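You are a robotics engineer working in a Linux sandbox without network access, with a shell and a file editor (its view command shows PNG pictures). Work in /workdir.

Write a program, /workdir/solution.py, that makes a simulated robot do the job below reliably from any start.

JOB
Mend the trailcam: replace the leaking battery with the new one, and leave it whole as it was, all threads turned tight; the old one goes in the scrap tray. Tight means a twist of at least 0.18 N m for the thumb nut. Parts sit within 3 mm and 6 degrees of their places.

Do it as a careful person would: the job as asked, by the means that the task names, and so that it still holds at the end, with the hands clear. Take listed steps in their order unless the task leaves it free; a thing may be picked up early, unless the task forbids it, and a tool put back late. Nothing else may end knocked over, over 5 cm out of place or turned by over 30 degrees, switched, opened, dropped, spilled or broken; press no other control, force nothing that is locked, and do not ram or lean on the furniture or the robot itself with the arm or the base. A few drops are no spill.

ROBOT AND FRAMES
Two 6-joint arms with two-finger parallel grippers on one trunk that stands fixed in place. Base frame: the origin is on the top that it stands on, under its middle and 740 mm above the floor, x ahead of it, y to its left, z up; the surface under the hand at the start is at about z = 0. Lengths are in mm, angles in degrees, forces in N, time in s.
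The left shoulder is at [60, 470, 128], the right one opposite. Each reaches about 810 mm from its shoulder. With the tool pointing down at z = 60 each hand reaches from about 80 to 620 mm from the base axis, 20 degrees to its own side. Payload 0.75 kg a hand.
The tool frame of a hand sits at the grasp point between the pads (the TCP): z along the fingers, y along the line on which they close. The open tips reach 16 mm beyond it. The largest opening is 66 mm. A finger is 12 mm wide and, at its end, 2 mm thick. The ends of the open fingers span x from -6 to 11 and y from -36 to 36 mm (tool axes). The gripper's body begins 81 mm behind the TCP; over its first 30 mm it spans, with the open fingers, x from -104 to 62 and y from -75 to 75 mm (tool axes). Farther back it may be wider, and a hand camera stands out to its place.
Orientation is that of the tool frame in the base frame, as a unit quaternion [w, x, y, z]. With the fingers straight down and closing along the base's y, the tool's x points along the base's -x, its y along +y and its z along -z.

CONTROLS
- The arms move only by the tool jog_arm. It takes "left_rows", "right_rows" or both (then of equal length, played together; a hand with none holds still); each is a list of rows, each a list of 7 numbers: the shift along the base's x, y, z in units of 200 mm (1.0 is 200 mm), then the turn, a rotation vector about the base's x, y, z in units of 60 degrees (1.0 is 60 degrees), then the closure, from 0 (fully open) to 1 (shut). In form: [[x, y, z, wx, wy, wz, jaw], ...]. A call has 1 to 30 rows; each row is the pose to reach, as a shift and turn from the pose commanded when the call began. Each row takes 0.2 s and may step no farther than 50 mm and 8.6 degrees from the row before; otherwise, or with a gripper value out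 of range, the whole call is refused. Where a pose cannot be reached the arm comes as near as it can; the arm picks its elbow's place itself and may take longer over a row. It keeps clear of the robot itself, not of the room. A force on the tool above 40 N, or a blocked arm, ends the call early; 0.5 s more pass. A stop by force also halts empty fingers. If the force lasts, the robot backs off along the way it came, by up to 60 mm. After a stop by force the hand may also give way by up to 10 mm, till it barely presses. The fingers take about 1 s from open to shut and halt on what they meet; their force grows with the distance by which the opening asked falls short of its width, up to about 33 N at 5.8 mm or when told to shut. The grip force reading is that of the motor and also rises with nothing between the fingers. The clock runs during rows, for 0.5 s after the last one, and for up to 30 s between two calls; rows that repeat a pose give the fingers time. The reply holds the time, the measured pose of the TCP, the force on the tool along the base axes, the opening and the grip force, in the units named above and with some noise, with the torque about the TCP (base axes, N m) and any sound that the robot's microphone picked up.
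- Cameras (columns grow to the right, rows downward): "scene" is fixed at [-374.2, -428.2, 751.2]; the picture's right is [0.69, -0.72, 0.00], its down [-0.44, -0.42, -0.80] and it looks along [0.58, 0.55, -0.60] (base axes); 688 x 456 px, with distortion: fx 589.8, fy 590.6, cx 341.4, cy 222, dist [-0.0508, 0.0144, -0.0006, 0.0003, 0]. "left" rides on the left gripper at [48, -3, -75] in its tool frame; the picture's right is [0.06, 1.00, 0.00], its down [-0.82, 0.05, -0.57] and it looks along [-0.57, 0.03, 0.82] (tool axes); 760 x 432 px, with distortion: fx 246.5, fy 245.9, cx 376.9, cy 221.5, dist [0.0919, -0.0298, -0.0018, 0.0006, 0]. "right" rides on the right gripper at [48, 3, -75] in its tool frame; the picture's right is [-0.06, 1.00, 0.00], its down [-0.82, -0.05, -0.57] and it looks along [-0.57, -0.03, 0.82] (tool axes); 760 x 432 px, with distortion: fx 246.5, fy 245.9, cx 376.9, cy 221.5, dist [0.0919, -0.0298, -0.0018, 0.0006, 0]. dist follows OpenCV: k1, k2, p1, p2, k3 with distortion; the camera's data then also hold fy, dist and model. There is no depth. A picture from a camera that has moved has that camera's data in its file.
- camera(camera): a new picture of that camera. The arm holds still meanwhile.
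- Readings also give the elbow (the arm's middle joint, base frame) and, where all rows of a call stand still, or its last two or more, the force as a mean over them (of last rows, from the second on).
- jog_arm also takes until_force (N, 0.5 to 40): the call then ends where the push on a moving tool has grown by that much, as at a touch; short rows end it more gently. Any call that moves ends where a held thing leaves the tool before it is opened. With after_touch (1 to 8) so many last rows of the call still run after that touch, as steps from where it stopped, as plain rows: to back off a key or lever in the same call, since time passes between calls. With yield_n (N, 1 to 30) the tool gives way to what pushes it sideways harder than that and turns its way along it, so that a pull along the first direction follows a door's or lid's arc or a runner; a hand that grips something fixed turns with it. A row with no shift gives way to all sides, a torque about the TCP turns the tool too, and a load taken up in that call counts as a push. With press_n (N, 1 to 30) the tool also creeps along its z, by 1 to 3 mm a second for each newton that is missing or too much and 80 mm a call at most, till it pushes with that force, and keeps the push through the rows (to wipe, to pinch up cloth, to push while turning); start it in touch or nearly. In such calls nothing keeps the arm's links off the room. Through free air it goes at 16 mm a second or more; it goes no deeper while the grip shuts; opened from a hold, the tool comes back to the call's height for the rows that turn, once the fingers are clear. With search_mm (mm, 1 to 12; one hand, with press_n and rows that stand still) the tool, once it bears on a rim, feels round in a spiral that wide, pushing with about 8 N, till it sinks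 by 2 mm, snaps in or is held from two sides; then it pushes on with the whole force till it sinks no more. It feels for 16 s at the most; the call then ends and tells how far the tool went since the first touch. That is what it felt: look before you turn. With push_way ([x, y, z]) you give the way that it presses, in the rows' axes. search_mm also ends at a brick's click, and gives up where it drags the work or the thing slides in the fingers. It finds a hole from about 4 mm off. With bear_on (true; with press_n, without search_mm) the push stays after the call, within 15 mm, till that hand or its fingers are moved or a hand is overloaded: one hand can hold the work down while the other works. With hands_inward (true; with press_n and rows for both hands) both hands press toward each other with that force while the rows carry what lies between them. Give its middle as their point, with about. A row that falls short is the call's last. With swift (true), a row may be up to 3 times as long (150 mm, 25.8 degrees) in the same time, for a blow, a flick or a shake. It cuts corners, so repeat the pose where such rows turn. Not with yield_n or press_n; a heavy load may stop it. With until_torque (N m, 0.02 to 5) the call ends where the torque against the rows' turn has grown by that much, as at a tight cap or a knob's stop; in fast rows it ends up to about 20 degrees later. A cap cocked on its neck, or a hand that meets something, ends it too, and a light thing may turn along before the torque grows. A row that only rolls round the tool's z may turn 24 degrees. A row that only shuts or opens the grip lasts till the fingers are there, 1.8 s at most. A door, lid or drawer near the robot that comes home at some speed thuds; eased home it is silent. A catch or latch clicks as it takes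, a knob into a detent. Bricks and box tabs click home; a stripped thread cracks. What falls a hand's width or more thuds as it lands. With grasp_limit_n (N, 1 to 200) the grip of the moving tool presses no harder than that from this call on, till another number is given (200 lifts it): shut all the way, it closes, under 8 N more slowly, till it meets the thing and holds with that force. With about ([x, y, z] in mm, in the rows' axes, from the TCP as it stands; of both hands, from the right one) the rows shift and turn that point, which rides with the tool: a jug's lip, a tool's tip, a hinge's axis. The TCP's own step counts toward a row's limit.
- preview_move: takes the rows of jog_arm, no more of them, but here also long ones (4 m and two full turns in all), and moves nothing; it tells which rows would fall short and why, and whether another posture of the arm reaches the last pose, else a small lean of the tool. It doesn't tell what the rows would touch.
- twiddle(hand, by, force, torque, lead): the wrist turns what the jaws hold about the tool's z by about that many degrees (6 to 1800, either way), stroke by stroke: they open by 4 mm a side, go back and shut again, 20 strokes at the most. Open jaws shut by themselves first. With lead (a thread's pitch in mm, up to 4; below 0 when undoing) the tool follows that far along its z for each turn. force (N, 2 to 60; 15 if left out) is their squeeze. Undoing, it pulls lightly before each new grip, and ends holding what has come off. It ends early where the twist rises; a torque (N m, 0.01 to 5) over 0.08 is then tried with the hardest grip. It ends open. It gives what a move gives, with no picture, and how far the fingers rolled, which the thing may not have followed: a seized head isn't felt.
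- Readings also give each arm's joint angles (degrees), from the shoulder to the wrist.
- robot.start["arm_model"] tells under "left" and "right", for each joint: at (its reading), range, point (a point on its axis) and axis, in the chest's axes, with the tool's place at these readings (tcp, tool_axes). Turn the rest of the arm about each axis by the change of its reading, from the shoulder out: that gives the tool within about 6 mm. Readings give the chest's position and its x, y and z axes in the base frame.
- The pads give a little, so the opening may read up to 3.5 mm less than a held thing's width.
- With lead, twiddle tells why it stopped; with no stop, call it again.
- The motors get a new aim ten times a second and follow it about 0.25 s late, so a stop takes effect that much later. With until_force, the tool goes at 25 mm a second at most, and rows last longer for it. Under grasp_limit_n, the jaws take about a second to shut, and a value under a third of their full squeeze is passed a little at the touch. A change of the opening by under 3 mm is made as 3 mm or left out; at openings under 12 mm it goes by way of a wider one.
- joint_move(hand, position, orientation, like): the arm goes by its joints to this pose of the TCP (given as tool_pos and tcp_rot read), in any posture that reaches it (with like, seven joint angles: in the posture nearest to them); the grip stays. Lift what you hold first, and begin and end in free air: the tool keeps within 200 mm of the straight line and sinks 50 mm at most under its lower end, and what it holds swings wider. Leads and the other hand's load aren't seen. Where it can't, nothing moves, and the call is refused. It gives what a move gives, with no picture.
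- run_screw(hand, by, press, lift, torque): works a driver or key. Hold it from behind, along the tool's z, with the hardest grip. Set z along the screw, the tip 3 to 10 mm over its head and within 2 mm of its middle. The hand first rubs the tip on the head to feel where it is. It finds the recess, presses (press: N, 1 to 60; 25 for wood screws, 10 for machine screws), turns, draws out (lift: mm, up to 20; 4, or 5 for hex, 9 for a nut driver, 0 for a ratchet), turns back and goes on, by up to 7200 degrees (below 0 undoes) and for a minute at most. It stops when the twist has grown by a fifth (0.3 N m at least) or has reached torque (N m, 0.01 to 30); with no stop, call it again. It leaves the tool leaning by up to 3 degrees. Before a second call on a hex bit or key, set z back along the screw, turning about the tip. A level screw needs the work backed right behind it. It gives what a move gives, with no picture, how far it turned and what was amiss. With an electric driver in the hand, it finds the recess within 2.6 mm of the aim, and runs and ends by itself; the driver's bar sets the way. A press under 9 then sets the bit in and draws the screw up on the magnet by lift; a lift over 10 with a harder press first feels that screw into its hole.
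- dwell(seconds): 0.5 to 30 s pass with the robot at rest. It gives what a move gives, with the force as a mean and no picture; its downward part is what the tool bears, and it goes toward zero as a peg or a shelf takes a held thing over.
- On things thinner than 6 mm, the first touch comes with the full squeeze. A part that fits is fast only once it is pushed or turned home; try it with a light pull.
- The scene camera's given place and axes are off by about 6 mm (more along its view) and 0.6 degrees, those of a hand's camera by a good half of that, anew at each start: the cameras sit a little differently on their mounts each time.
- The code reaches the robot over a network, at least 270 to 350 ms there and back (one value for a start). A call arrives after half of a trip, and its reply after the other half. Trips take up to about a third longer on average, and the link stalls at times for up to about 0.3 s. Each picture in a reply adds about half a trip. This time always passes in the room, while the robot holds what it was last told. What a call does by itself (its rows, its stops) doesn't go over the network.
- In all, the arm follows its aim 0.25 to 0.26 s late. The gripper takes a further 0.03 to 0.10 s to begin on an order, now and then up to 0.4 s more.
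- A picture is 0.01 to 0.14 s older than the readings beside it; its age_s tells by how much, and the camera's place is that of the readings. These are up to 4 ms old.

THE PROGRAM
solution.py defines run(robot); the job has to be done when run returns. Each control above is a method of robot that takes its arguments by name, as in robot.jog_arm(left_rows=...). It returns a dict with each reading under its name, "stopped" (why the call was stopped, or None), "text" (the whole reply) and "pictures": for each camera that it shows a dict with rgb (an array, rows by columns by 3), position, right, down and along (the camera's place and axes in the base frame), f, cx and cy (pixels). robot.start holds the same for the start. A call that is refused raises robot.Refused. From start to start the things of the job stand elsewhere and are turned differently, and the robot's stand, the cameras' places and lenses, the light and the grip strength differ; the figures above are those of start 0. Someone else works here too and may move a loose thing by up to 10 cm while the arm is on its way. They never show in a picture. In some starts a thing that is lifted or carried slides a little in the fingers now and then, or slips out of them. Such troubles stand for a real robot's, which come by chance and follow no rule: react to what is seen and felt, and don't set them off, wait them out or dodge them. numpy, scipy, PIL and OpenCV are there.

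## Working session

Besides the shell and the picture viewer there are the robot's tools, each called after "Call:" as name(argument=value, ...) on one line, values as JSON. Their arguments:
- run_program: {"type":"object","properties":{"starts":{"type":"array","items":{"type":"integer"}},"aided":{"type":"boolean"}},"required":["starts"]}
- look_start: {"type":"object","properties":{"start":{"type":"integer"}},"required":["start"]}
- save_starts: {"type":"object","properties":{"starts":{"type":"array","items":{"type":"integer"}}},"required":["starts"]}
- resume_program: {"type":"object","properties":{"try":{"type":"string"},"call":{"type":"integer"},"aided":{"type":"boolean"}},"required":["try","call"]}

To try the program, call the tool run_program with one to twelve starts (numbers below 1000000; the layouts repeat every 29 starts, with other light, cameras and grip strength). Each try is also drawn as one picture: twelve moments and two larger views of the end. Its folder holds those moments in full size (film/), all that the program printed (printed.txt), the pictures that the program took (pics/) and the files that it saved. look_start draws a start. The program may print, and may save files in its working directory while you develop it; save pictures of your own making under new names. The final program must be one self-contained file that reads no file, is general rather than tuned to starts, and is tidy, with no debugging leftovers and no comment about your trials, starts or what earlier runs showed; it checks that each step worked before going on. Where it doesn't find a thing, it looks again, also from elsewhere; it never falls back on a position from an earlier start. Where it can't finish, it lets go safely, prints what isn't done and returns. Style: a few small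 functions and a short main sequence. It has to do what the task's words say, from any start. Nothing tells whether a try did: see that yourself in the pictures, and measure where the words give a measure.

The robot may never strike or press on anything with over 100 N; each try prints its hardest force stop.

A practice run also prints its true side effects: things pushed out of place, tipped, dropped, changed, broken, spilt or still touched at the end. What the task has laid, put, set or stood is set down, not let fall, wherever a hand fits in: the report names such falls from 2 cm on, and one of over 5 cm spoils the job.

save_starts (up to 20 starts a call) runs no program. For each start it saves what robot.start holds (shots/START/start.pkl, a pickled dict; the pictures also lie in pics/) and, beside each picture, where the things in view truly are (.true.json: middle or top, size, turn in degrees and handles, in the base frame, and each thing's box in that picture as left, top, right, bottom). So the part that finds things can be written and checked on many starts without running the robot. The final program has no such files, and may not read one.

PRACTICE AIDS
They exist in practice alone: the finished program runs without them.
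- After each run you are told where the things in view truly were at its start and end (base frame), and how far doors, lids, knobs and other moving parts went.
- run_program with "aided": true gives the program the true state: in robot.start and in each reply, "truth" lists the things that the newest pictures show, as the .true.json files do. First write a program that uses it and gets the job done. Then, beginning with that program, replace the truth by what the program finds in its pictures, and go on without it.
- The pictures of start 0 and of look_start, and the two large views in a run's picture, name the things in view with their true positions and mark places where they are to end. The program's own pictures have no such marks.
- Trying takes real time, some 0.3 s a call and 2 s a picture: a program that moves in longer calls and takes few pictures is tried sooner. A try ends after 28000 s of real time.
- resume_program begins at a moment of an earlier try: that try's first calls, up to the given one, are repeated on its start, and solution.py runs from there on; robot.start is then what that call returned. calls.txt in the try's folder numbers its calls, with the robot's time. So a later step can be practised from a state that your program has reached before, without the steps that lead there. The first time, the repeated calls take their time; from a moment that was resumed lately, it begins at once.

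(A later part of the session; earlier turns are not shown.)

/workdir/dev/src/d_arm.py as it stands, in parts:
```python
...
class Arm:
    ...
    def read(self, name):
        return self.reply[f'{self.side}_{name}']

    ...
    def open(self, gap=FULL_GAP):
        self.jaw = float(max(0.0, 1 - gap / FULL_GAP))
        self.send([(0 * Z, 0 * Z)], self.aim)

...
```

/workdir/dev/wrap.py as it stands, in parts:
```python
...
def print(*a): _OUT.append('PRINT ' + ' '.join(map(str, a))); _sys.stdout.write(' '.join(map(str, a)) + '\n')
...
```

```bash
cd /workdir/dev; f=../runs/023_start16/out.txt; sed -n "1130,1300p" $f | grep -v "# fit\|# settle\|regrip\|# move" | cut -c1-200; echo ......; sed -n "1435,1612p" $f | grep -v "# fit\|# settle\|regrip\|# move" | cut -c1-200
```

```text
448 fit/insert/travel/move t=932.2 l p=[288.2, 58.3, 213.2] j7=152.0 F=[-1.4, 0.8, -0.7] Tz=0.02 gap=25.0/32.7 
      T ('thumb nut', '[291.0, 63.0, 203.0]', 135.0, 0)
449 fit/insert/check_hold/look PICTURE left
      # check_hold thumb nut [-0.56  0.08  0.43] [-0.    0.14 -0.11]
450 fit/insert/settle/move t=934.4 l p=[287.9, 58.3, 202.7] j7=152.0 F=[3.2, -6.1, 3.0] Tz=-0.02 gap=25.0/33.0 
      T ('thumb nut', '[291.0, 63.0, 193.0]', 135.0, 0)
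451 fit/insert/settle/move t=936.1 l p=[287.6, 58.4, 200.8] j7=152.4 F=[-3.7, 6.9, -4.7] Tz=0.0 gap=25.0/32.7 
      T ('thumb nut', '[290.0, 63.0, 191.0]', 135.0, 0)
452 fit/insert/lower/move t=938.2 l p=[287.9, 57.3, 200.1] j7=152.1 F=[1.5, -1.4, 2.2] Tz=-0.01 gap=25.0/32.9 
      T ('thumb nut', '[291.0, 62.0, 190.0]', 135.0, 0)
453 fit/insert/lower/move t=940.2 l p=[287.7, 57.8, 196.2] j7=152.1 F=[5.1, -6.6, 3.7] Tz=-0.02 gap=25.0/33.1 
      T ('thumb nut', '[290.0, 63.0, 186.0]', 135.0, 0)
454 fit/insert/lower/move t=942.3 l p=[287.8, 57.6, 195.7] j7=152.1 F=[1.0, -1.3, 2.2] Tz=-0.06 gap=25.0/33.1 
      T ('thumb nut', '[290.0, 63.0, 185.0]', 135.0, 1)
455 fit/insert/lower/move t=944.4 l p=[287.8, 57.9, 195.4] j7=152.1 F=[0.3, -1.0, 4.0] Tz=0.03 gap=25.0/33.0 
      T ('thumb nut', '[290.0, 63.0, 185.0]', 135.0, 0)
456 fit/insert/lower/move t=946.5 l p=[287.5, 58.8, 189.8] j7=152.1 F=[-2.5, 5.7, -2.1] Tz=-0.03 gap=25.0/33.5 
      T ('thumb nut', '[290.0, 64.0, 180.0]', 135.0, 0)
457 fit/insert/lower/move t=948.5 l p=[287.4, 58.9, 189.8] j7=152.1 F=[-2.5, 4.6, -0.1] Tz=0.0 gap=25.0/33.5 
458 fit/insert/lower/move t=950.6 l p=[287.4, 58.8, 189.8] j7=152.1 F=[3.8, -4.4, 10.1] Tz=0.03 gap=25.0/33.2 
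      # lower left 4.4
459 fit/screw_on/move t=952.3 l p=[287.4, 58.9, 189.8] j7=152.1 F=[2.4, -2.5, 3.3] Tz=0.02 gap=25.0/32.6 
460 fit/screw_on/roll t=957.8 l p=[287.2, 59.1, 189.0] j7=-147.6 F=[0.6, -1.8, 2.2] Tz=0.04 gap=25.0/33.3 
      T ('thumb nut', '[290.0, 64.0, 179.0]', -165.0, 0)
461 fit/screw_on/comes_up/move t=959.4 l p=[287.2, 59.2, 189.1] j7=-147.6 F=[-3.6, 6.1, -14.4] Tz=0.0 gap=25.0/33.1 
462 fit/screw_on/comes_up/move t=961.1 l p=[287.2, 59.1, 189.0] j7=-147.6 F=[3.5, -3.1, 1.7] Tz=-0.04 gap=25.0/33.4 
467 fit/screw_on/roll t=975.0 l p=[287.7, 58.3, 186.3] j7=-147.6 F=[-1.0, 0.7, -0.3] Tz=0.09 gap=25.4/19.4 
      T ('thumb nut', '[290.0, 64.0, 178.0]', -105.0, 0)
      T ('thumb nut', '[290.0, 64.0, 178.0]', -103.0, 0)
473 fit/screw_on/roll t=990.3 l p=[288.4, 58.4, 186.1] j7=-147.5 F=[-1.2, 2.5, -0.2] Tz=0.03 gap=25.4/19.5 
      T ('thumb nut', '[290.0, 64.0, 177.0]', -43.0, 0)
483 fit/screw_on/roll t=1012.1 l p=[288.1, 58.0, 185.5] j7=-147.6 F=[0.9, -0.2, 0.4] Tz=0.05 gap=25.4/18.5 
      T ('thumb nut', '[290.0, 64.0, 176.0]', 17.0, 0)
488 fit/screw_on/roll t=1025.5 l p=[287.4, 58.6, 187.3] j7=-147.7 F=[3.0, -5.5, 3.9] Tz=0.02 gap=25.4/18.1 
      T ('thumb nut', '[290.0, 64.0, 176.0]', 77.0, 0)
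494 fit/screw_on/roll t=1040.7 l p=[287.9, 58.5, 186.2] j7=-147.4 F=[1.7, -4.2, 1.1] Tz=0.04 gap=25.4/18.9 
      T ('thumb nut', '[290.0, 64.0, 175.0]', 138.0, 0)
499 fit/screw_on/roll t=1054.2 l p=[287.9, 58.3, 186.8] j7=-147.5 F=[0.9, -0.4, 0.0] Tz=0.06 gap=25.4/19.1 
      T ('thumb nut', '[290.0, 64.0, 174.0]', -162.0, 0)
504 fit/screw_on/roll t=1065.0 l p=[286.8, 58.3, 185.4] j7=80.4 F=[-3.2, 3.9, -0.5] Tz=-0.23 gap=25.4/19.0 {'stopped': 'stopped in row 5 (left hand): the torque grew by the amount asked; the commanded
      T ('thumb nut', '[290.0, 64.0, 174.0]', 122.0, 0)
505 fit/screw_on/let_go/open t=1066.3 l p=[286.8, 58.3, 185.4] j7=81.9 F=[-2.0, 3.7, -2.1] Tz=0.0 gap=46.3/0.0 
506 fit/screw_on/let_go/move t=1068.8 l p=[287.2, 58.6, 212.4] j7=83.6 F=[0.6, -0.8, -3.6] Tz=-0.02 gap=46.3/0.0 
507 fit/screw_on/reset_aim t=1069.9 l p=[287.3, 58.6, 212.7] j7=83.6 F=[2.7, -5.1, 1.5] Tz=-0.02 gap=46.3/0.1 
508 fit/screw_on/grasp/open t=1071.0 l p=[287.3, 58.6, 212.7] j7=83.6 F=[2.3, -3.9, 1.6] Tz=0.0 gap=46.3/0.1 
509 fit/screw_on/grasp/settle/move t=1073.3 l p=[287.3, 59.4, 207.2] j7=61.8 F=[-4.6, 8.4, -6.1] Tz=0.01 gap=46.3/0.0 
510 fit/screw_on/grasp/move t=1075.6 l p=[288.0, 58.0, 183.4] j7=62.1 F=[1.8, -3.0, -1.1] Tz=0.0 gap=46.3/0.0 
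511 fit/screw_on/grasp/settle/move t=1077.3 l p=[287.6, 59.0, 186.0] j7=62.1 F=[-5.1, 7.9, -6.2] Tz=-0.03 gap=46.3/0.1 
512 fit/screw_on/grasp/close_on/shut t=1078.7 l p=[287.7, 58.7, 186.1] j7=62.1 F=[-0.5, 1.1, 0.4] Tz=0.01 gap=25.7/33.0 
513 fit/screw_on/tighten/roll t=1081.0 l p=[287.7, 58.7, 186.1] j7=61.8 F=[-4.3, 6.7, -1.1] Tz=0.21 gap=25.7/32.3 
514 fit/screw_on/tighten/roll t=1083.2 l p=[287.8, 58.7, 186.1] j7=60.7 F=[-0.4, 0.1, 0.0] Tz=0.27 gap=25.7/32.7 
      T ('thumb nut', '[290.0, 64.0, 174.0]', 121.0, 0)
515 fit/screw_on/tighten/roll t=1085.5 l p=[287.9, 58.7, 186.1] j7=59.1 F=[0.6, -3.5, -0.1] Tz=0.25 gap=25.7/32.9 
516 fit/screw_on/tighten/roll t=1087.7 l p=[287.9, 58.7, 186.2] j7=57.5 F=[-0.4, 0.5, -0.5] Tz=0.26 gap=25.7/33.0 
      T ('thumb nut', '[290.0, 64.0, 174.0]', 120.0, 0)
517 fit/screw_on/tighten/roll t=1090.0 l p=[287.9, 58.7, 186.2] j7=55.9 F=[0.5, 0.1, 0.4] Tz=0.22 gap=25.6/32.6 
518 fit/screw_on/tighten/roll t=1092.3 l p=[287.9, 58.7, 186.2] j7=54.4 F=[-3.0, 3.6, 0.6] Tz=0.25 gap=25.6/32.7 
519 fit/screw_on/tighten/roll t=1094.6 l p=[288.0, 58.6, 186.3] j7=52.2 F=[-1.8, 3.0, -0.4] Tz=0.12 gap=25.4/33.1 
      T ('thumb nut', '[290.0, 64.0, 174.0]', 119.0, 0)
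520 fit/screw_on/tighten/roll t=1096.9 l p=[288.0, 58.6, 186.3] j7=51.1 F=[-0.2, 0.8, 0.5] Tz=0.13 gap=25.4/32.8 
521 fit/screw_on/tighten/roll t=1099.2 l p=[288.0, 58.6, 186.3] j7=49.7 F=[-0.6, 0.6, 0.1] Tz=0.2 gap=25.4/32.7 
522 fit/screw_on/tighten/roll t=1101.4 l p=[287.9, 58.6, 186.3] j7=48.4 F=[-0.3, 0.4, 0.1] Tz=0.19 gap=25.0/33.1 
523 fit/screw_on/tighten/roll t=1103.6 l p=[287.9, 58.6, 186.3] j7=47.1 F=[-0.5, -0.1, -0.1] Tz=0.29 gap=25.0/32.9 
      T ('thumb nut', '[290.0, 64.0, 174.0]', 118.0, 0)
524 fit/screw_on/tighten/roll t=1105.9 l p=[287.9, 58.6, 186.3] j7=45.8 F=[-0.3, -3.5, 0.1] Tz=0.38 gap=25.0/32.6 
      # tighten twist 0.34 friction 0.04
525 fit/screw_on/let_go/open t=1107.1 l p=[287.9, 58.6, 186.4] j7=43.8 F=[1.0, -2.4, 0.8] Tz=0.01 gap=40.1/0.1 
526 fit/screw_on/let_go/move t=1109.6 l p=[287.5, 59.6, 212.3] j7=43.8 F=[-2.0, 4.6, -3.4] Tz=0.0 gap=40.1/0.1 
527 fit/feel/travel/move t=1113.2 l p=[287.6, 58.1, 213.3] j7=-26.8 F=[1.9, -2.4, 0.8] Tz=-0.01 gap=40.1/0.1 
528 fit/feel/shut t=1115.3 l p=[288.0, 57.9, 213.3] j7=-26.8 F=[5.1, -8.6, 4.4] Tz=-0.03 gap=0.0/25.2 
529 fit/feel/settle/move t=1117.0 l p=[288.3, 58.0, 204.8] j7=-26.8 F=[2.5, -4.6, -0.1] Tz=-0.02 gap=0.0/24.8 
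530 fit/feel/settle/move t=1118.6 l p=[287.7, 58.9, 204.9] j7=-26.8 F=[2.4, -4.5, 0.0] Tz=-0.02 gap=0.0/25.2 
531 fit/feel/settle/move t=1120.3 l p=[287.7, 58.3, 206.3] j7=-26.8 F=[-2.2, 4.3, -4.6] Tz=0.02 gap=0.0/25.4 
532 fit/feel/lower/move t=1122.4 l p=[288.0, 58.1, 205.5] j7=-26.8 F=[4.9, -8.9, 4.7] Tz=0.0 gap=0.0/25.6 
533 fit/feel/lower/move t=1124.5 l p=[287.9, 57.6, 204.5] j7=-26.8 F=[3.6, -6.3, 4.3] Tz=0.0 gap=0.0/25.5 
534 fit/feel/lower/move t=1126.5 l p=[287.5, 58.3, 203.2] j7=-26.8 F=[3.3, -6.6, 5.1] Tz=0.0 gap=0.0/24.7 
      # lower left 3.0
535 fit/feel/move t=1128.4 l p=[288.0, 58.5, 221.0] j7=-26.8 F=[2.0, -2.0, 2.1] Tz=-0.01 gap=0.0/25.3 
      # feel thumb nut rise 3.001280460030898
PRINT fit thumb nut: it does not sit in its place
536 recover/open t=1129.7 l p=[287.8, 58.8, 222.1] j7=-26.8 F=[-4.2, 6.8, -3.5] Tz=-0.01 gap=5.9/0.0 
......
610 fit/take/take_off/lift/move t=1289.1 l p=[287.8, 58.0, 208.8] j7=151.7 F=[-1.1, 0.8, -0.4] Tz=0.01 gap=25.0/32.9 
      T ('thumb nut', '[290.0, 64.0, 196.0]', -18.0, 0)
611 fit/insert/travel/move t=1290.9 l p=[287.6, 59.0, 212.2] j7=151.8 F=[-5.4, 10.1, -6.1] Tz=-0.02 gap=25.0/33.5 
      T ('thumb nut', '[290.0, 65.0, 200.0]', -18.0, 0)
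612 fit/insert/check_hold/look PICTURE left
      # check_hold thumb nut [-0.83  0.15 -1.19] [ 0.09  0.08 -0.06]
613 fit/insert/settle/move t=1293.1 l p=[287.7, 57.4, 202.7] j7=152.3 F=[5.9, -8.9, 3.7] Tz=0.03 gap=25.0/33.0 
      T ('thumb nut', '[290.0, 63.0, 190.0]', -18.0, 0)
614 fit/insert/lower/move t=1295.2 l p=[287.6, 57.5, 199.4] j7=151.9 F=[2.0, -3.4, 0.7] Tz=0.03 gap=25.0/33.0 
      T ('thumb nut', '[290.0, 63.0, 187.0]', -18.0, 0)
615 fit/insert/lower/move t=1297.2 l p=[287.5, 57.6, 199.3] j7=151.9 F=[-6.2, 11.3, -6.0] Tz=0.01 gap=25.0/32.9 
616 fit/insert/lower/move t=1299.3 l p=[287.5, 56.9, 197.9] j7=151.9 F=[1.0, -1.8, 3.8] Tz=-0.01 gap=25.0/33.1 
      T ('thumb nut', '[290.0, 62.0, 185.0]', -18.0, 0)
617 fit/insert/lower/move t=1301.4 l p=[287.7, 57.1, 197.7] j7=151.9 F=[-2.8, 5.3, 2.1] Tz=0.02 gap=25.0/33.2 
      T ('thumb nut', '[290.0, 63.0, 185.0]', -18.0, 0)
      # lower left 10.7
618 fit/insert/move t=1303.3 l p=[287.8, 56.2, 199.9] j7=151.9 F=[-4.0, 5.0, -5.0] Tz=0.03 gap=25.0/32.8 
      T ('thumb nut', '[290.0, 62.0, 187.0]', -18.0, 1)
619 fit/insert/settle/move t=1305.0 l p=[287.1, 58.2, 200.7] j7=151.8 F=[-2.9, 2.6, -3.7] Tz=0.02 gap=25.0/33.2 
      T ('thumb nut', '[290.0, 64.0, 188.0]', -18.0, 0)
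620 fit/insert/settle/move t=1306.7 l p=[287.3, 58.1, 200.9] j7=151.8 F=[-3.0, 6.0, -4.6] Tz=0.02 gap=25.0/32.5 
      T ('thumb nut', '[290.0, 64.0, 189.0]', -18.0, 0)
621 fit/insert/settle/move t=1308.4 l p=[287.7, 58.3, 201.2] j7=152.1 F=[-0.7, 0.7, -1.1] Tz=0.03 gap=25.0/33.1 
622 fit/insert/lower/move t=1310.4 l p=[288.0, 57.8, 201.2] j7=152.1 F=[2.6, -5.1, 2.9] Tz=0.01 gap=25.0/32.9 
      T ('thumb nut', '[291.0, 63.0, 189.0]', -18.0, 0)
623 fit/insert/lower/move t=1312.6 l p=[288.5, 58.2, 198.3] j7=152.1 F=[1.5, -1.3, 0.1] Tz=0.0 gap=25.0/33.1 
      T ('thumb nut', '[291.0, 64.0, 186.0]', -18.0, 0)
624 fit/insert/lower/move t=1314.7 l p=[287.2, 58.5, 194.4] j7=152.1 F=[-4.8, 8.4, -5.7] Tz=0.02 gap=25.0/32.6 
625 fit/insert/lower/move t=1316.8 l p=[287.3, 58.0, 193.2] j7=152.1 F=[4.6, -6.4, 5.6] Tz=0.04 gap=25.0/33.2 
      T ('thumb nut', '[290.0, 64.0, 181.0]', -18.0, 0)
626 fit/insert/lower/move t=1318.8 l p=[287.4, 58.3, 192.1] j7=152.0 F=[-1.0, 2.2, -0.1] Tz=0.04 gap=25.0/33.3 
      T ('thumb nut', '[290.0, 64.0, 180.0]', -18.0, 0)
627 fit/insert/lower/move t=1320.9 l p=[287.4, 58.3, 192.1] j7=151.8 F=[3.3, -7.3, 8.6] Tz=-0.02 gap=25.0/32.7 
      # lower left 5.1
628 fit/screw_on/move t=1322.6 l p=[287.4, 58.4, 192.1] j7=151.7 F=[-1.5, 2.6, 0.9] Tz=0.0 gap=25.0/33.3 
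629 fit/screw_on/roll t=1327.7 l p=[287.7, 58.6, 191.5] j7=-147.9 F=[0.8, -2.8, 3.6] Tz=0.05 gap=25.0/33.3 
      T ('thumb nut', '[290.0, 64.0, 179.0]', 43.0, 0)
630 fit/screw_on/comes_up/move t=1329.4 l p=[287.8, 58.6, 191.6] j7=-147.9 F=[-1.9, 3.5, -13.7] Tz=-0.02 gap=25.0/32.4 
631 fit/screw_on/comes_up/move t=1331.1 l p=[287.8, 58.6, 191.5] j7=-148.0 F=[0.5, -2.2, -2.0] Tz=0.01 gap=25.0/32.9 
636 fit/screw_on/roll t=1344.5 l p=[288.0, 58.2, 186.9] j7=-147.8 F=[-3.6, 5.8, -0.2] Tz=0.06 gap=25.4/19.5 
      T ('thumb nut', '[290.0, 64.0, 178.0]', 104.0, 0)
      T ('thumb nut', '[290.0, 64.0, 178.0]', 105.0, 0)
641 fit/screw_on/roll t=1358.0 l p=[288.1, 58.3, 186.6] j7=-147.8 F=[-1.5, 3.0, -0.1] Tz=0.04 gap=25.4/19.5 
      T ('thumb nut', '[290.0, 64.0, 177.0]', 165.0, 0)
      T ('thumb nut', '[290.0, 64.0, 177.0]', 166.0, 0)
646 fit/screw_on/roll t=1371.4 l p=[288.0, 58.4, 187.0] j7=-147.7 F=[-0.7, 1.4, 0.9] Tz=0.06 gap=25.4/18.6 
      T ('thumb nut', '[290.0, 64.0, 176.0]', -134.0, 0)
      T ('thumb nut', '[290.0, 64.0, 176.0]', -133.0, 0)
652 fit/screw_on/roll t=1386.8 l p=[288.0, 58.5, 187.2] j7=-147.6 F=[-1.7, 4.2, -0.4] Tz=0.03 gap=25.4/18.9 
      T ('thumb nut', '[290.0, 64.0, 176.0]', -73.0, 0)
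657 fit/screw_on/roll t=1400.3 l p=[288.3, 58.2, 187.2] j7=-147.6 F=[4.4, -7.3, 2.6] Tz=0.04 gap=25.4/19.5 
      T ('thumb nut', '[290.0, 64.0, 175.0]', -12.0, 0)
662 fit/screw_on/roll t=1413.9 l p=[287.8, 58.3, 187.2] j7=-147.6 F=[3.6, -7.2, 4.6] Tz=0.02 gap=25.6/18.8 
      T ('thumb nut', '[290.0, 64.0, 174.0]', 48.0, 0)
668 fit/screw_on/roll t=1426.0 l p=[280.4, 57.5, 187.4] j7=72.6 F=[1.2, -5.8, 4.9] Tz=-0.2 gap=24.7/16.7 {'stopped': 'stopped in row 6 (left hand): the torque grew by the amount asked; the commanded p
      T ('thumb nut', '[290.0, 64.0, 174.0]', -32.0, 0)
669 fit/screw_on/let_go/open t=1427.3 l p=[286.4, 58.4, 187.4] j7=74.5 F=[-1.5, 2.6, -1.1] Tz=0.02 gap=46.3/0.0 
670 fit/screw_on/let_go/move t=1429.8 l p=[293.1, 57.4, 218.1] j7=76.8 F=[3.3, -6.4, 1.8] Tz=0.01 gap=46.3/0.0 
671 fit/screw_on/reset_aim t=1430.8 l p=[293.1, 57.4, 218.2] j7=76.8 F=[2.4, -5.7, 2.3] Tz=-0.02 gap=46.3/0.1 
672 fit/screw_on/grasp/open t=1431.9 l p=[293.1, 57.4, 218.3] j7=76.8 F=[1.3, -4.6, 1.4] Tz=0.0 gap=46.3/0.1 
673 fit/screw_on/grasp/settle/move t=1434.2 l p=[286.7, 58.3, 206.6] j7=62.0 F=[2.5, -5.4, 0.2] Tz=-0.02 gap=46.3/0.0 
674 fit/screw_on/grasp/move t=1436.5 l p=[288.4, 58.2, 188.0] j7=62.1 F=[2.7, -4.4, 1.7] Tz=-0.01 gap=46.3/0.0 
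675 fit/screw_on/grasp/settle/move t=1438.1 l p=[287.4, 59.5, 183.5] j7=62.0 F=[-1.4, 2.8, -3.7] Tz=0.01 gap=46.3/0.0 
676 fit/screw_on/grasp/settle/move t=1439.8 l p=[286.8, 59.0, 183.9] j7=62.0 F=[0.9, -2.1, -0.8] Tz=-0.03 gap=46.3/0.0 
677 fit/screw_on/grasp/settle/move t=1441.5 l p=[287.2, 59.1, 184.2] j7=62.0 F=[-3.5, 7.7, -4.8] Tz=0.0 gap=46.3/0.2 
678 fit/screw_on/grasp/settle/move t=1443.2 l p=[287.7, 58.3, 186.7] j7=62.0 F=[-5.5, 10.4, -5.2] Tz=0.0 gap=46.3/0.0 
679 fit/screw_on/grasp/close_on/shut t=1444.7 l p=[288.0, 58.6, 186.8] j7=62.1 F=[1.8, -2.8, 2.5] Tz=-0.01 gap=25.7/33.4 
680 fit/screw_on/tighten/roll t=1447.0 l p=[287.9, 58.6, 186.8] j7=61.8 F=[1.3, -4.1, 2.0] Tz=0.21 gap=25.7/32.6 
681 fit/screw_on/tighten/roll t=1449.2 l p=[287.9, 58.6, 186.8] j7=61.2 F=[-1.0, -0.3, -0.6] Tz=0.3 gap=25.7/33.4 
      T ('thumb nut', '[290.0, 64.0, 174.0]', -33.0, 0)
682 fit/screw_on/tighten/roll t=1451.4 l p=[288.0, 58.6, 186.8] j7=59.4 F=[-1.2, 0.8, 0.6] Tz=0.31 gap=25.7/33.0 
683 fit/screw_on/tighten/roll t=1453.7 l p=[288.0, 58.6, 186.8] j7=58.0 F=[-0.4, 0.4, 0.1] Tz=0.33 gap=25.7/33.0 
      T ('thumb nut', '[290.0, 64.0, 174.0]', -34.0, 0)
      # tighten twist 0.29 friction 0.04
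684 fit/screw_on/let_go/open t=1454.9 l p=[288.0, 58.5, 186.9] j7=56.1 F=[0.8, 0.1, -0.3] Tz=0.04 gap=40.9/0.0 
685 fit/screw_on/let_go/move t=1457.4 l p=[287.7, 59.6, 211.8] j7=56.0 F=[-3.7, 6.9, -6.2] Tz=0.0 gap=40.9/0.1 
686 fit/feel/travel/move t=1461.4 l p=[287.9, 58.3, 212.0] j7=-26.8 F=[-2.8, 6.6, -4.4] Tz=-0.05 gap=40.9/0.0 
687 fit/feel/shut t=1463.1 l p=[288.1, 58.3, 212.3] j7=-26.8 F=[2.0, -1.7, -1.5] Tz=-0.04 gap=0.0/21.0 
688 fit/feel/settle/move t=1464.8 l p=[288.6, 58.2, 207.1] j7=-26.8 F=[2.9, -5.0, 2.7] Tz=0.0 gap=0.0/20.5 
689 fit/feel/lower/move t=1466.9 l p=[287.4, 57.6, 206.6] j7=-26.8 F=[4.5, -8.0, 4.3] Tz=0.04 gap=0.0/20.7 
690 fit/feel/lower/move t=1469.0 l p=[287.3, 59.4, 201.5] j7=-26.8 F=[-0.3, 1.0, -0.4] Tz=0.0 gap=0.0/20.4 
691 fit/feel/lower/move t=1471.1 l p=[287.3, 58.6, 200.8] j7=-26.8 F=[2.0, -4.6, 4.3] Tz=0.0 gap=0.0/20.5 
692 fit/feel/lower/move t=1473.2 l p=[287.2, 58.6, 200.8] j7=-26.9 F=[2.6, -5.1, 5.4] Tz=-0.03 gap=0.0/20.7 
      # lower left 0.6
693 fit/feel/move t=1475.1 l p=[288.2, 58.5, 215.9] j7=-26.8 F=[1.1, -0.9, -0.4] Tz=-0.01 gap=0.0/20.7 
      # feel thumb nut rise 0
694 fit/take/pick_up/open t=1477.1 l p=[288.1, 57.8, 214.9] j7=-26.7 F=[3.5, -7.7, 2.2] Tz=-0.03 gap=66.1/0.1 
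695 take/pick_up/hover/travel/move t=1480.4 l p=[108.5, 155.0, 214.2] j7=3.3 F=[-0.4, 3.0, -2.5] Tz=-0.02 gap=66.1/0.1 
```

```bash
cd /workdir/dev; f=../runs/023_start25/out.txt; sed -n "2535,2690p" $f | grep -v "# fit\|# settle\|regrip\|# move" | cut -c1-200
```

```text
      # check_hold thumb nut [ 0.5  -0.28  0.75] [ 0.07  0.18 -0.04]
1135 fit/insert/settle/move t=2511.9 l p=[135.2, 15.4, 199.3] j7=146.5 F=[1.5, -6.2, 1.3] Tz=-0.01 gap=25.1/33.0 
      T ('thumb nut', '[140.0, 13.0, 189.0]', -156.0, 0)
1136 fit/insert/settle/move t=2513.6 l p=[135.1, 15.9, 199.3] j7=146.5 F=[0.3, 1.8, -2.1] Tz=-0.03 gap=25.1/32.9 
      T ('thumb nut', '[140.0, 14.0, 189.0]', -156.0, 0)
1137 fit/insert/settle/move t=2515.3 l p=[133.8, 15.4, 199.7] j7=146.5 F=[-0.3, -0.5, 0.4] Tz=0.0 gap=25.1/33.3 
      T ('thumb nut', '[139.0, 13.0, 189.0]', -156.0, 0)
1138 fit/insert/settle/move t=2517.0 l p=[134.9, 16.5, 199.5] j7=146.5 F=[0.0, -0.2, 1.0] Tz=-0.04 gap=25.1/32.7 
1139 fit/insert/settle/move t=2518.7 l p=[134.5, 15.2, 199.7] j7=146.5 F=[1.1, -8.4, 3.5] Tz=0.02 gap=25.1/32.7 
1140 fit/insert/settle/move t=2520.4 l p=[134.4, 15.7, 199.7] j7=146.5 F=[0.2, 1.3, -1.7] Tz=0.02 gap=25.1/33.6 
1141 fit/insert/lower/move t=2522.7 l p=[134.7, 16.1, 196.5] j7=146.5 F=[0.6, -3.9, 0.5] Tz=-0.04 gap=25.1/32.9 
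      T ('thumb nut', '[140.0, 14.0, 186.0]', -156.0, 0)
1142 fit/insert/lower/move t=2524.9 l p=[134.6, 15.7, 192.1] j7=146.5 F=[0.7, -9.6, 2.3] Tz=-0.03 gap=25.1/33.3 
      T ('thumb nut', '[140.0, 14.0, 182.0]', -156.0, 0)
1143 fit/insert/lower/move t=2527.0 l p=[134.9, 16.1, 190.2] j7=146.5 F=[2.1, -5.9, 4.9] Tz=-0.01 gap=25.1/33.2 
1144 fit/insert/lower/move t=2529.1 l p=[134.9, 16.1, 190.2] j7=146.5 F=[0.6, -1.9, 4.4] Tz=-0.04 gap=25.1/32.7 
1145 fit/insert/lower/move t=2531.2 l p=[134.9, 16.1, 190.1] j7=146.5 F=[0.8, -5.9, 9.4] Tz=-0.05 gap=25.1/32.5 
      # lower left 6.3
1146 fit/screw_on/move t=2532.9 l p=[135.0, 16.1, 190.1] j7=146.4 F=[-0.3, 1.4, 0.6] Tz=0.0 gap=25.1/32.9 
1147 fit/screw_on/roll t=2538.4 l p=[134.1, 15.8, 189.4] j7=-153.1 F=[1.8, -10.7, 7.8] Tz=-0.02 gap=25.1/33.3 
1148 fit/screw_on/comes_up/move t=2540.1 l p=[134.2, 15.8, 189.5] j7=-153.2 F=[-0.3, 3.8, -13.2] Tz=0.01 gap=25.1/33.0 
1149 fit/screw_on/comes_up/move t=2541.9 l p=[134.1, 15.8, 189.4] j7=-152.7 F=[2.4, -9.5, 5.0] Tz=-0.08 gap=25.1/32.7 
      T ('thumb nut', '[140.0, 14.0, 179.0]', -94.0, 0)
1155 fit/screw_on/roll t=2554.6 l p=[134.9, 15.4, 183.9] j7=87.4 F=[0.9, -1.6, 0.0] Tz=-0.04 gap=24.1/18.8 {'stopped': 'stopped in row 5 (left hand): the torque grew by the amount asked; the commanded
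      T ('thumb nut', '[140.0, 14.0, 179.0]', -153.0, 0)
      T ('top cover', '[140.0, 70.0, 145.0]', -89.0, 0)
1156 fit/screw_on/let_go/open t=2556.0 l p=[134.9, 15.4, 183.9] j7=87.8 F=[-1.4, 1.8, -2.6] Tz=0.03 gap=46.2/0.1 
1157 fit/screw_on/let_go/move t=2558.6 l p=[135.2, 14.4, 213.5] j7=88.3 F=[1.6, -7.6, 1.1] Tz=-0.03 gap=46.2/0.1 
1158 fit/screw_on/reset_aim t=2559.7 l p=[135.3, 14.4, 213.6] j7=88.3 F=[0.5, 0.6, -1.3] Tz=0.01 gap=46.2/0.0 
1159 fit/screw_on/grasp/open t=2560.8 l p=[135.3, 14.4, 213.7] j7=88.3 F=[0.4, -0.5, -1.1] Tz=-0.02 gap=46.2/0.1 
1160 fit/screw_on/grasp/settle/move t=2563.6 l p=[133.7, 14.7, 205.6] j7=56.6 F=[1.4, -10.4, 3.3] Tz=0.04 gap=46.2/0.0 
1161 fit/screw_on/grasp/move t=2566.2 l p=[134.4, 15.7, 184.0] j7=56.6 F=[0.4, -3.2, -0.4] Tz=0.01 gap=46.2/0.1 
1162 fit/screw_on/grasp/settle/move t=2567.8 l p=[134.3, 15.7, 184.2] j7=56.6 F=[0.1, 0.2, -2.3] Tz=0.03 gap=46.2/0.0 
1163 fit/screw_on/grasp/close_on/shut t=2569.3 l p=[134.2, 15.7, 183.9] j7=56.5 F=[0.9, -6.6, 0.5] Tz=0.02 gap=24.2/33.1 
1164 fit/screw_on/tighten/roll t=2571.7 l p=[134.2, 15.8, 184.0] j7=56.4 F=[-0.3, -1.1, 0.1] Tz=0.19 gap=24.2/33.0 
1165 fit/screw_on/tighten/roll t=2574.0 l p=[134.2, 15.8, 184.0] j7=55.2 F=[-0.8, 4.4, -0.8] Tz=0.24 gap=24.2/33.1 
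      T ('thumb nut', '[140.0, 14.0, 179.0]', -156.0, 0)
      T ('top cover', '[141.0, 69.0, 145.0]', -90.0, 0)
1166 fit/screw_on/tighten/roll t=2576.3 l p=[134.2, 15.8, 184.0] j7=53.8 F=[-0.9, 5.1, -2.8] Tz=0.23 gap=24.2/32.6 
      T ('thumb nut', '[140.0, 14.0, 179.0]', -157.0, 0)
1167 fit/screw_on/tighten/roll t=2578.5 l p=[134.2, 15.8, 184.0] j7=51.5 F=[-2.4, 5.1, -2.8] Tz=0.18 gap=24.2/33.1 
      T ('thumb nut', '[140.0, 14.0, 179.0]', -159.0, 0)
1168 fit/screw_on/tighten/roll t=2580.8 l p=[134.2, 15.8, 184.0] j7=49.9 F=[-1.4, 3.7, -0.2] Tz=0.18 gap=24.2/32.9 
      T ('thumb nut', '[140.0, 14.0, 179.0]', -161.0, 0)
      T ('top cover', '[141.0, 69.0, 145.0]', -91.0, 0)
1169 fit/screw_on/tighten/roll t=2583.1 l p=[134.2, 15.8, 184.0] j7=48.2 F=[-1.9, 2.7, 0.2] Tz=0.12 gap=24.2/33.5 
      T ('thumb nut', '[140.0, 14.0, 179.0]', -163.0, 0)
1170 fit/screw_on/tighten/roll t=2585.5 l p=[134.3, 15.8, 184.1] j7=46.9 F=[-0.1, -2.5, 0.5] Tz=0.13 gap=24.2/32.9 
      T ('thumb nut', '[140.0, 14.0, 179.0]', -164.0, 0)
      T ('top cover', '[140.0, 69.0, 145.0]', -91.0, 0)
1171 fit/screw_on/tighten/roll t=2587.8 l p=[134.3, 15.8, 184.0] j7=45.8 F=[0.6, -10.5, 1.6] Tz=0.11 gap=24.2/32.5 
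      T ('thumb nut', '[140.0, 14.0, 179.0]', -165.0, 0)
1172 fit/screw_on/tighten/roll t=2590.1 l p=[134.3, 15.8, 184.0] j7=44.2 F=[-1.5, 2.8, -0.4] Tz=0.23 gap=24.2/32.8 
      T ('thumb nut', '[140.0, 14.0, 179.0]', -167.0, 0)
      T ('top cover', '[140.0, 70.0, 145.0]', -91.0, 0)
1173 fit/screw_on/tighten/roll t=2592.4 l p=[134.3, 15.8, 184.0] j7=42.4 F=[-2.0, 4.5, -1.5] Tz=0.17 gap=24.2/32.9 
      T ('thumb nut', '[140.0, 14.0, 179.0]', -169.0, 0)
1174 fit/screw_on/tighten/roll t=2594.7 l p=[134.3, 15.8, 184.0] j7=41.0 F=[0.6, -0.7, -1.1] Tz=0.15 gap=24.2/33.1 
      T ('thumb nut', '[140.0, 14.0, 179.0]', -170.0, 0)
1175 fit/screw_on/tighten/roll t=2597.0 l p=[134.3, 15.8, 184.0] j7=39.9 F=[1.1, -8.0, 1.2] Tz=0.13 gap=24.2/32.6 
      T ('thumb nut', '[140.0, 14.0, 179.0]', -171.0, 0)
1176 fit/screw_on/tighten/roll t=2599.3 l p=[134.3, 15.8, 184.0] j7=38.3 F=[-0.8, 1.3, 0.4] Tz=0.21 gap=24.2/33.1 
      T ('thumb nut', '[140.0, 14.0, 179.0]', -173.0, 0)
1177 fit/screw_on/tighten/roll t=2601.6 l p=[134.3, 15.8, 184.0] j7=36.7 F=[-2.3, 4.5, -1.6] Tz=0.21 gap=24.2/32.8 
      T ('thumb nut', '[140.0, 14.0, 179.0]', -174.0, 0)
1178 fit/screw_on/tighten/roll t=2603.9 l p=[134.3, 15.8, 184.0] j7=34.9 F=[-1.2, 4.8, -1.1] Tz=0.15 gap=24.2/33.0 
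      T ('thumb nut', '[140.0, 14.0, 179.0]', -176.0, 0)
1179 fit/screw_on/tighten/roll t=2606.2 l p=[134.3, 15.8, 184.0] j7=33.7 F=[2.1, -8.0, 1.9] Tz=0.14 gap=24.2/33.2 
      T ('thumb nut', '[140.0, 14.0, 179.0]', -177.0, 0)
1180 fit/screw_on/tighten/roll t=2608.5 l p=[134.3, 15.8, 184.0] j7=32.3 F=[0.9, -1.7, 0.6] Tz=0.17 gap=24.2/33.3 
      T ('thumb nut', '[140.0, 14.0, 179.0]', -179.0, 0)
1181 fit/screw_on/tighten/roll t=2610.8 l p=[134.3, 15.9, 184.0] j7=31.3 F=[-0.8, -1.8, -0.4] Tz=0.27 gap=24.2/32.8 
      T ('thumb nut', '[140.0, 14.0, 179.0]', -180.0, 0)
1182 fit/screw_on/tighten/roll t=2613.1 l p=[134.3, 15.9, 184.0] j7=29.7 F=[0.9, 1.3, -0.2] Tz=0.24 gap=24.2/33.2 
      T ('thumb nut', '[140.0, 14.0, 179.0]', 179.0, 0)
1183 fit/screw_on/tighten/roll t=2615.4 l p=[134.3, 15.9, 184.0] j7=28.1 F=[-0.4, 1.2, -0.4] Tz=0.22 gap=24.2/32.3 
      T ('thumb nut', '[140.0, 14.0, 179.0]', 177.0, 0)
1184 fit/screw_on/tighten/roll t=2617.7 l p=[134.3, 15.9, 184.0] j7=26.4 F=[-0.5, -1.4, 0.2] Tz=0.22 gap=24.2/32.6 
      T ('thumb nut', '[140.0, 14.0, 179.0]', 175.0, 0)
1185 fit/screw_on/tighten/roll t=2620.0 l p=[134.3, 15.9, 184.0] j7=24.9 F=[-0.3, -2.8, -0.4] Tz=0.21 gap=24.3/33.0 
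      T ('thumb nut', '[140.0, 14.0, 179.0]', 174.0, 0)
1186 fit/screw_on/tighten/roll t=2622.3 l p=[134.4, 15.9, 184.0] j7=23.2 F=[-1.0, 4.0, -1.2] Tz=0.19 gap=24.3/32.9 
      T ('top cover', '[140.0, 71.0, 145.0]', -91.0, 0)
1187 fit/screw_on/tighten/roll t=2624.6 l p=[134.4, 15.9, 184.0] j7=22.0 F=[0.2, -2.5, -0.2] Tz=0.22 gap=24.3/33.0 
      T ('thumb nut', '[140.0, 14.0, 179.0]', 171.0, 0)
1188 fit/screw_on/tighten/roll t=2626.9 l p=[134.4, 15.9, 184.0] j7=20.4 F=[-1.6, 5.0, 0.2] Tz=0.21 gap=24.3/32.7 
      T ('thumb nut', '[140.0, 14.0, 179.0]', 169.0, 0)
1189 fit/screw_on/tighten/roll t=2629.3 l p=[134.4, 15.9, 184.0] j7=18.8 F=[-1.9, 2.9, -0.2] Tz=0.23 gap=24.3/33.3 
      T ('thumb nut', '[140.0, 14.0, 179.0]', 168.0, 0)
1190 fit/screw_on/tighten/roll t=2631.6 l p=[134.4, 15.9, 184.0] j7=17.6 F=[1.1, -7.4, 0.5] Tz=0.2 gap=24.3/32.7 
      T ('thumb nut', '[140.0, 14.0, 179.0]', 167.0, 0)
1191 fit/screw_on/tighten/roll t=2634.0 l p=[134.4, 15.9, 184.0] j7=16.0 F=[-1.6, 7.6, -3.4] Tz=0.22 gap=24.3/33.1 
      T ('thumb nut', '[140.0, 14.0, 179.0]', 165.0, 0)
1192 fit/screw_on/tighten/roll t=2636.3 l p=[134.4, 15.9, 184.0] j7=15.1 F=[2.4, -10.5, 3.4] Tz=0.21 gap=24.3/32.7 
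      T ('thumb nut', '[140.0, 14.0, 179.0]', 164.0, 0)
1193 fit/screw_on/tighten/roll t=2638.5 l p=[134.4, 15.9, 184.0] j7=13.3 F=[1.5, -9.5, 2.1] Tz=0.22 gap=24.3/33.0 
      T ('thumb nut', '[140.0, 14.0, 179.0]', 162.0, 0)
1194 fit/screw_on/tighten/roll t=2640.8 l p=[134.4, 15.9, 184.0] j7=11.8 F=[-0.2, 1.6, 0.0] Tz=0.22 gap=24.3/32.6 
      T ('thumb nut', '[140.0, 14.0, 179.0]', 161.0, 0)
1195 fit/screw_on/tighten/roll t=2643.1 l p=[134.5, 15.9, 184.1] j7=10.1 F=[0.3, -0.3, -0.3] Tz=0.16 gap=24.3/33.1 
      T ('thumb nut', '[140.0, 14.0, 179.0]', 159.0, 0)
1196 fit/screw_on/tighten/roll t=2645.3 l p=[134.5, 15.9, 184.1] j7=9.0 F=[1.7, -9.7, 2.4] Tz=0.27 gap=24.3/32.9 
      T ('thumb nut', '[140.0, 14.0, 179.0]', 158.0, 0)
1197 fit/screw_on/tighten/roll t=2647.6 l p=[134.5, 15.9, 184.0] j7=7.4 F=[0.7, 1.1, 0.1] Tz=0.27 gap=24.3/33.3 
      T ('thumb nut', '[140.0, 14.0, 179.0]', 156.0, 0)
1198 fit/screw_on/tighten/roll t=2649.9 l p=[134.5, 15.9, 184.0] j7=6.0 F=[-0.9, 2.5, -0.8] Tz=0.26 gap=24.3/32.9 
      T ('thumb nut', '[140.0, 14.0, 179.0]', 155.0, 0)
1199 fit/screw_on/tighten/roll t=2652.4 l p=[134.5, 15.8, 184.0] j7=4.6 F=[1.3, -6.9, 1.3] Tz=0.29 gap=24.3/33.1 
      T ('thumb nut', '[140.0, 14.0, 179.0]', 154.0, 0)
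1200 fit/screw_on/tighten/roll t=2654.8 l p=[134.5, 15.8, 184.1] j7=3.4 F=[2.3, -10.0, 3.3] Tz=0.3 gap=24.3/32.8 
      T ('thumb nut', '[140.0, 14.0, 179.0]', 152.0, 0)
      # tighten twist 0.30 friction 0.00
1201 fit/screw_on/let_go/open t=2656.3 l p=[141.3, 17.6, 184.0] j7=1.6 F=[1.3, 2.1, -4.6] Tz=0.08 gap=40.0/0.0 
1202 fit/screw_on/let_go/move t=2658.8 l p=[141.6, 19.7, 184.5] j7=2.1 F=[-2.3, 10.9, -32.6] Tz=0.07 gap=40.5/0.3 
      T ('thumb nut', '[140.0, 14.0, 179.0]', 144.0, 0)
1203 fit/feel/travel/move t=2660.1 l p=[140.8, 18.2, 184.1] j7=2.1 F=[2.2, -12.3, 6.4] Tz=0.03 gap=40.2/0.2 {'stopped': 'stopped in row 2 (left hand): the force on the tool passed its limit at 40 N (t
      T ('thumb nut', '[140.0, 14.0, 179.0]', 143.0, 0)
PRINT fit thumb nut: stopped in row 2 (left hand): the force on the tool passed its limit at 40 N (the readings are from after the stop); the commanded pose is now the measured one
PRINT Stopped, as the thumb nut could not be handled. Not done: fit thumb nut, fit thumb nut
1204 stand_clear/open t=2661.4 l p=[142.9, 19.0, 184.1] j7=2.0 F=[3.0, -13.2, 8.4] Tz=-0.04 gap=45.2/0.1 {'stops so far': '1, the hardest at 40 N'}
1205 stand_clear/withdraw/travel/move t=2663.8 l p=[142.3, 43.8, 332.9] j7=1.7 F=[1.3, -6.7, 2.7] Tz=-0.04 gap=45.3/0.0 {'stops so far': '1, the hardest at 40 N'}
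1206 stand_clear/withdraw/move t=2668.1 l p=[273.1, 414.7, 328.6] j7=-5.5 F=[0.1, -0.4, -0.8] Tz=0.01 gap=45.3/0.1 {'stops so far': '1, the hardest at 40 N'}
cpu 18.4
```

```bash
cd /workdir/dev; cat > lefts.py <<'E'
import glob,re,sys
for d in sorted(glob.glob('/workdir/runs/'+sys.argv[1])):
    L=open(d+'/out.txt').read().split('\n'); o={'set_down':[],'insert':[],'feel':[],'touch':[]}; tag=''
    for l in L:
        if l[:1].isdigit(): tag=l.split()[1]
        if '# lower' in l:
            for k in o:
                if k in tag: o[k].append(l.split()[-1]); break
    print(d[-11:],' | '.join(k+' '+' '.join(v) for k,v in o.items() if v),'| tw',*[l.split()[3] for l in L if '# tighten' in l])
E
python3 lefts.py '02[23]_*'; grep "# survey" ../runs/023_start25/out.txt ../runs/022_start25/out.txt;  grep "# register" ../runs/023_start25/out.txt | sed -n 20,45p | cut -c1-150
```

```text
022_start10 set_down -0.9 -1.4 3.3 0.4 1.5 | insert 7.3 1.2 0.7 5.3 5.1 | feel 0.1 -0.1 -0.0 0.8 0.8 | tw 0.30 0.31
022_start15 set_down -0.6 0.5 4.3 1.2 -0.2 | insert 8.0 1.0 0.2 4.3 4.6 | feel -0.2 -0.2 -0.2 0.5 1.0 | tw 0.30 0.30
022_start17 set_down -1.3 -1.6 2.1 0.8 1.6 0.1 | insert 5.8 30.6 0.4 0.3 9.9 3.7 4.5 | feel -0.2 -0.3 -0.4 0.5 0.6 | tw 0.30 0.33
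022_start18 set_down -1.3 -1.6 1.8 0.4 0.6 0.1 | insert 6.9 0.4 0.2 4.8 4.6 | feel -0.8 -0.9 -0.7 -0.2 -0.0 | tw 0.31 0.29
022_start21 set_down -1.0 3.6 0.1 3.2 0.2 | insert 6.5 1.0 3.9 4.1 0.2 4.4 5.6 4.9 | feel -0.5 -0.5 -0.7 7.3 0.1 0.3 | tw 0.32 0.29 0.31
022_start25 set_down 2.1 1.7 4.5 4.5 1.4 0.0 | tw
022_start26 set_down -1.2 1.4 -0.2 1.0 -0.2 1.7 | insert 6.0 0.4 -0.2 10.2 5.0 4.9 | feel -0.7 -0.8 -0.6 -0.0 -0.0 | tw 0.30 0.34
022_start28 set_down -0.6 -0.2 2.3 1.2 0.3 2.4 | insert 4.6 1.1 0.2 4.1 5.1 | feel -0.3 -0.4 -0.4 0.4 0.9 | tw 0.35 0.29
/023_start0 set_down 0.2 0.1 0.4 2.6 0.5 0.9 0.3 | insert 4.1 1.1 0.1 5.1 5.6 | feel -1.0 -1.2 -1.2 -0.2 0.1 | tw 0.32 0.32
/023_start1 set_down -0.1 -0.5 5.0 1.6 1.5 | insert 6.4 1.0 0.4 4.6 5.1 | feel 0.2 0.1 0.3 1.0 1.4 | tw 0.32 0.30
023_start16 set_down -0.4 -0.7 2.7 1.4 0.5 | insert 6.2 1.1 0.3 4.4 10.7 5.1 5.2 | feel -0.3 -0.3 -0.4 3.0 0.6 0.7 | tw 0.34 0.29 0.33
/023_start2 set_down -0.7 -1.4 1.0 1.0 0.2 | insert 7.0 1.2 0.1 9.7 3.8 4.7 | feel -0.0 -0.0 -0.2 0.6 0.6 | tw 0.29 0.29
023_start22 set_down -0.3 -0.6 1.0 2.1 0.6 | insert 6.5 1.6 0.5 10.4 4.3 10.7 4.6 | feel 0.3 0.2 0.3 0.7 1.4 | tw 0.30 0.31
023_start23 set_down -1.2 -1.9 0.6 1.4 0.8 -1.4 | insert 6.7 18.4 18.3 0.4 0.1 3.8 4.5 | feel -0.3 -0.7 -0.3 0.3 0.5 | tw 0.32 0.35
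023_start24 set_down -1.2 -1.8 5.1 0.5 1.6 | insert 7.3 0.9 0.8 4.4 4.9 | feel -0.2 -0.2 -0.2 0.6 0.5 | tw 0.30 0.36
023_start25 set_down 1.7 1.0 4.0 6.2 0.7 -1.4 | insert 10.8 3.1 2.3 2.3 2.2 5.7 6.5 6.1 6.3 6.3 | feel 1.8 2.0 1.9 2.8 2.4 2.7 2.5 | tw 0.29 0.30 0.32 0.33 0.30
/023_start3 set_down -1.1 0.1 1.1 2.6 0.5 | insert 6.4 0.8 0.3 4.9 11.2 5.4 | feel -0.3 -0.2 -0.3 0.5 0.7 | tw 0.31 0.30
/023_start4 set_down -0.4 0.1 2.4 1.7 0.4 | insert 7.2 1.3 0.5 4.6 5.5 | feel 0.1 0.1 -0.4 0.7 1.0 | tw 0.30 0.30
/023_start5 set_down -0.6 -0.3 1.7 3.2 0.4 | insert 6.5 3.4 -0.1 4.8 5.0 | feel -0.5 -0.4 -0.6 0.0 0.4 | tw 0.29 0.30
/023_start7 set_down -0.6 -0.5 1.8 3.8 0.1 | insert 6.8 0.8 4.0 4.3 -0.1 4.3 4.5 | feel -0.4 -0.3 -0.3 0.5 0.5 | tw 0.30 0.33
../runs/023_start25/out.txt:      # survey left [141.  74.   0.] yaw 90.1 z [0. 0. 1.] [ 0.    0.    3.83  1.23 -0.1  -0.   -0.69 -0.89 -0.13  3.81  0.57 -3.21  1.38 -0.15 -0.15 -0.29 -0.04 -0.05]
../runs/023_start25/out.txt:      # survey right [141.  74.   0.] yaw 90.1 z [0. 0. 1.] [ 7.96  1.84  5.6  -0.76  0.37 -0.26 -0.08 -0.28 -0.13  0.21  2.62 -2.3   0.38  0.18 -0.02  0.1   0.25 -0.03]
../runs/022_start25/out.txt:      # survey left [146.3  74.6   0. ] yaw 90.9 z [0. 0. 1.] [ 0.    0.    5.24  1.14 -0.11  0.    0.04 -0.7   0.07  3.83  0.27 -3.29  1.24 -0.15 -0.4  -0.26  0.   -0.05]
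../runs/022_start25/out.txt:      # survey right [146.3  74.6   0. ] yaw 90.9 z [0. 0. 1.] [21.51  1.3   5.65 -0.67  0.35  0.53  0.   -0.17 -0.16  0.24  2.62 -2.23  0.36  0.12 -0.08  0.1   0.27 -0.03]
      # register 0.9184091027562855 [-11.79 -10.57   1.9    0.02  -0.33  -1.39  -0.15  -0.19  -0.12   4.33   0.66   0.2   -0.    -0.    -0.03  -0.04  
      # register 1.0 [-11.79 -11.15   1.23   0.05  -0.31  -1.41  -0.16  -0.12  -0.06   4.21   0.57   0.13   0.59  -0.22  -0.02  -0.28   0.04   0.  ]
      # register 0.9915752716908641 [-11.43 -11.52   1.32   0.05  -0.31  -1.41  -0.16  -0.12  -0.07   4.19   0.62   0.13   0.57  -0.27  -0.02  -0.29  
      # register 0.9194851174483256 [-11.17 -11.3    1.33   0.04  -0.31  -1.44  -0.16  -0.14  -0.07   4.18   0.61   0.09   0.67  -0.35  -0.02  -0.31  
      # register 0.9446123107294648 [-10.74 -11.7    1.39   0.03  -0.3   -1.45  -0.16  -0.16  -0.08   4.17   0.68   0.07   0.85  -0.31  -0.02  -0.31  
      # register 0.962815597485652 [ -9.39 -11.74   1.09   0.03  -0.35  -1.55  -0.18  -0.19  -0.06   4.11   0.76  -0.09   0.98  -0.33  -0.01  -0.3   -
      # register 0.9184091027562855 [-11.79 -10.57   1.9    0.02  -0.33  -1.39  -0.15  -0.19  -0.12   4.33   0.66   0.2   -0.    -0.    -0.03  -0.04  
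      # register 1.0 [-11.79 -11.15   1.23   0.05  -0.31  -1.41  -0.16  -0.12  -0.06   4.21   0.57   0.13   0.59  -0.22  -0.02  -0.28   0.04   0.  ]
      # register 0.9915752716908641 [-11.43 -11.52   1.32   0.05  -0.31  -1.41  -0.16  -0.12  -0.07   4.19   0.62   0.13   0.57  -0.27  -0.02  -0.29  
      # register 0.9194851174483256 [-11.17 -11.3    1.33   0.04  -0.31  -1.44  -0.16  -0.14  -0.07   4.18   0.61   0.09   0.67  -0.35  -0.02  -0.31  
      # register 0.9446123107294648 [-10.74 -11.7    1.39   0.03  -0.3   -1.45  -0.16  -0.16  -0.08   4.17   0.68   0.07   0.85  -0.31  -0.02  -0.31  
      # register 0.962815597485652 [ -9.39 -11.74   1.09   0.03  -0.35  -1.55  -0.18  -0.19  -0.06   4.11   0.76  -0.09   0.98  -0.33  -0.01  -0.3   -
      # register 0.9485483139507923 [ 5.33 -1.5   5.28  0.33 -0.27 -3.85 -0.44  0.27 -0.24  4.06  0.39 -2.66  1.02 -0.26 -0.06 -0.29 -0.04 -0.04]
      # register 0.9453854612169429 [11.49 -3.23  2.26  0.19 -0.57 -4.3  -0.53 -0.13  0.04  3.81  0.76 -3.24  1.05 -0.22  0.05 -0.3  -0.04 -0.05]
      # register 0.9376669827109436 [11.34 -2.36  3.11  0.36 -0.51 -4.28 -0.52 -0.2   0.01  3.77  0.66 -3.24  1.19 -0.15  0.13 -0.28 -0.05 -0.05]
      # register 0.9789604508011323 [11.59 -0.28  3.79  1.01 -0.34 -4.25 -0.62 -0.49 -0.36  3.71  0.66 -3.31  1.21 -0.1   0.09 -0.26 -0.03 -0.05]
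      # register 0.9805766065072076 [10.8  -0.64  3.88  1.09 -0.26 -4.17 -0.64 -0.61 -0.29  3.76  0.61 -3.23  1.26 -0.11 -0.02 -0.26 -0.03 -0.05]
      # register 0.9451125092089252 [10.46 -1.49  3.83  1.23 -0.14 -4.09 -0.69 -0.89 -0.13  3.81  0.57 -3.21  1.38 -0.15 -0.15 -0.29 -0.04 -0.05]
      # register 0.9005900494734185 [32.62 -4.84  5.61  0.27  0.16 -0.33 -0.04 -0.4  -0.19  2.85  3.38 -0.78  0.01  0.01 -0.08 -0.   -0.04 -0.01]
      # register 0.9074236844225528 [33.32 -4.24  5.77  0.28  0.16 -0.31 -0.03 -0.41 -0.2   2.87  3.47 -0.8   0.01  0.01 -0.08 -0.   -0.04 -0.01]
      # register 0.8834273186088937 [32.8  -3.3   5.84  0.28  0.2  -0.43 -0.05 -0.39 -0.21  3.13  3.82 -0.82  0.42  0.19 -0.07 -0.06  0.44 -0.01]
      # register 0 [32.8  -3.3   5.84  0.28  0.2  -0.43 -0.05 -0.39 -0.21  3.13  3.82 -0.82  0.42  0.19 -0.07 -0.06  0.44 -0.01]
      # register 0 [32.8  -3.3   5.84  0.28  0.2  -0.43 -0.05 -0.39 -0.21  3.13  3.82 -0.82  0.42  0.19 -0.07 -0.06  0.44 -0.01]
      # register 0 [32.8  -3.3   5.84  0.28  0.2  -0.43 -0.05 -0.39 -0.21  3.13  3.82 -0.82  0.42  0.19 -0.07 -0.06  0.44 -0.01]
      # register 0.9615166732293062 [16.51 -8.13  2.51  0.01  0.04  0.75  0.08  0.    0.03  0.54  2.1  -0.68  0.   -0.01 -0.03 -0.02  0.01 -0.01]
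      # register 0.9797848635377151 [17.06 -0.69  3.24  0.01  0.04  0.84  0.09 -0.    0.01  0.41  2.77 -0.8   0.25  0.09 -0.05 -0.02  0.23 -0.01]
```

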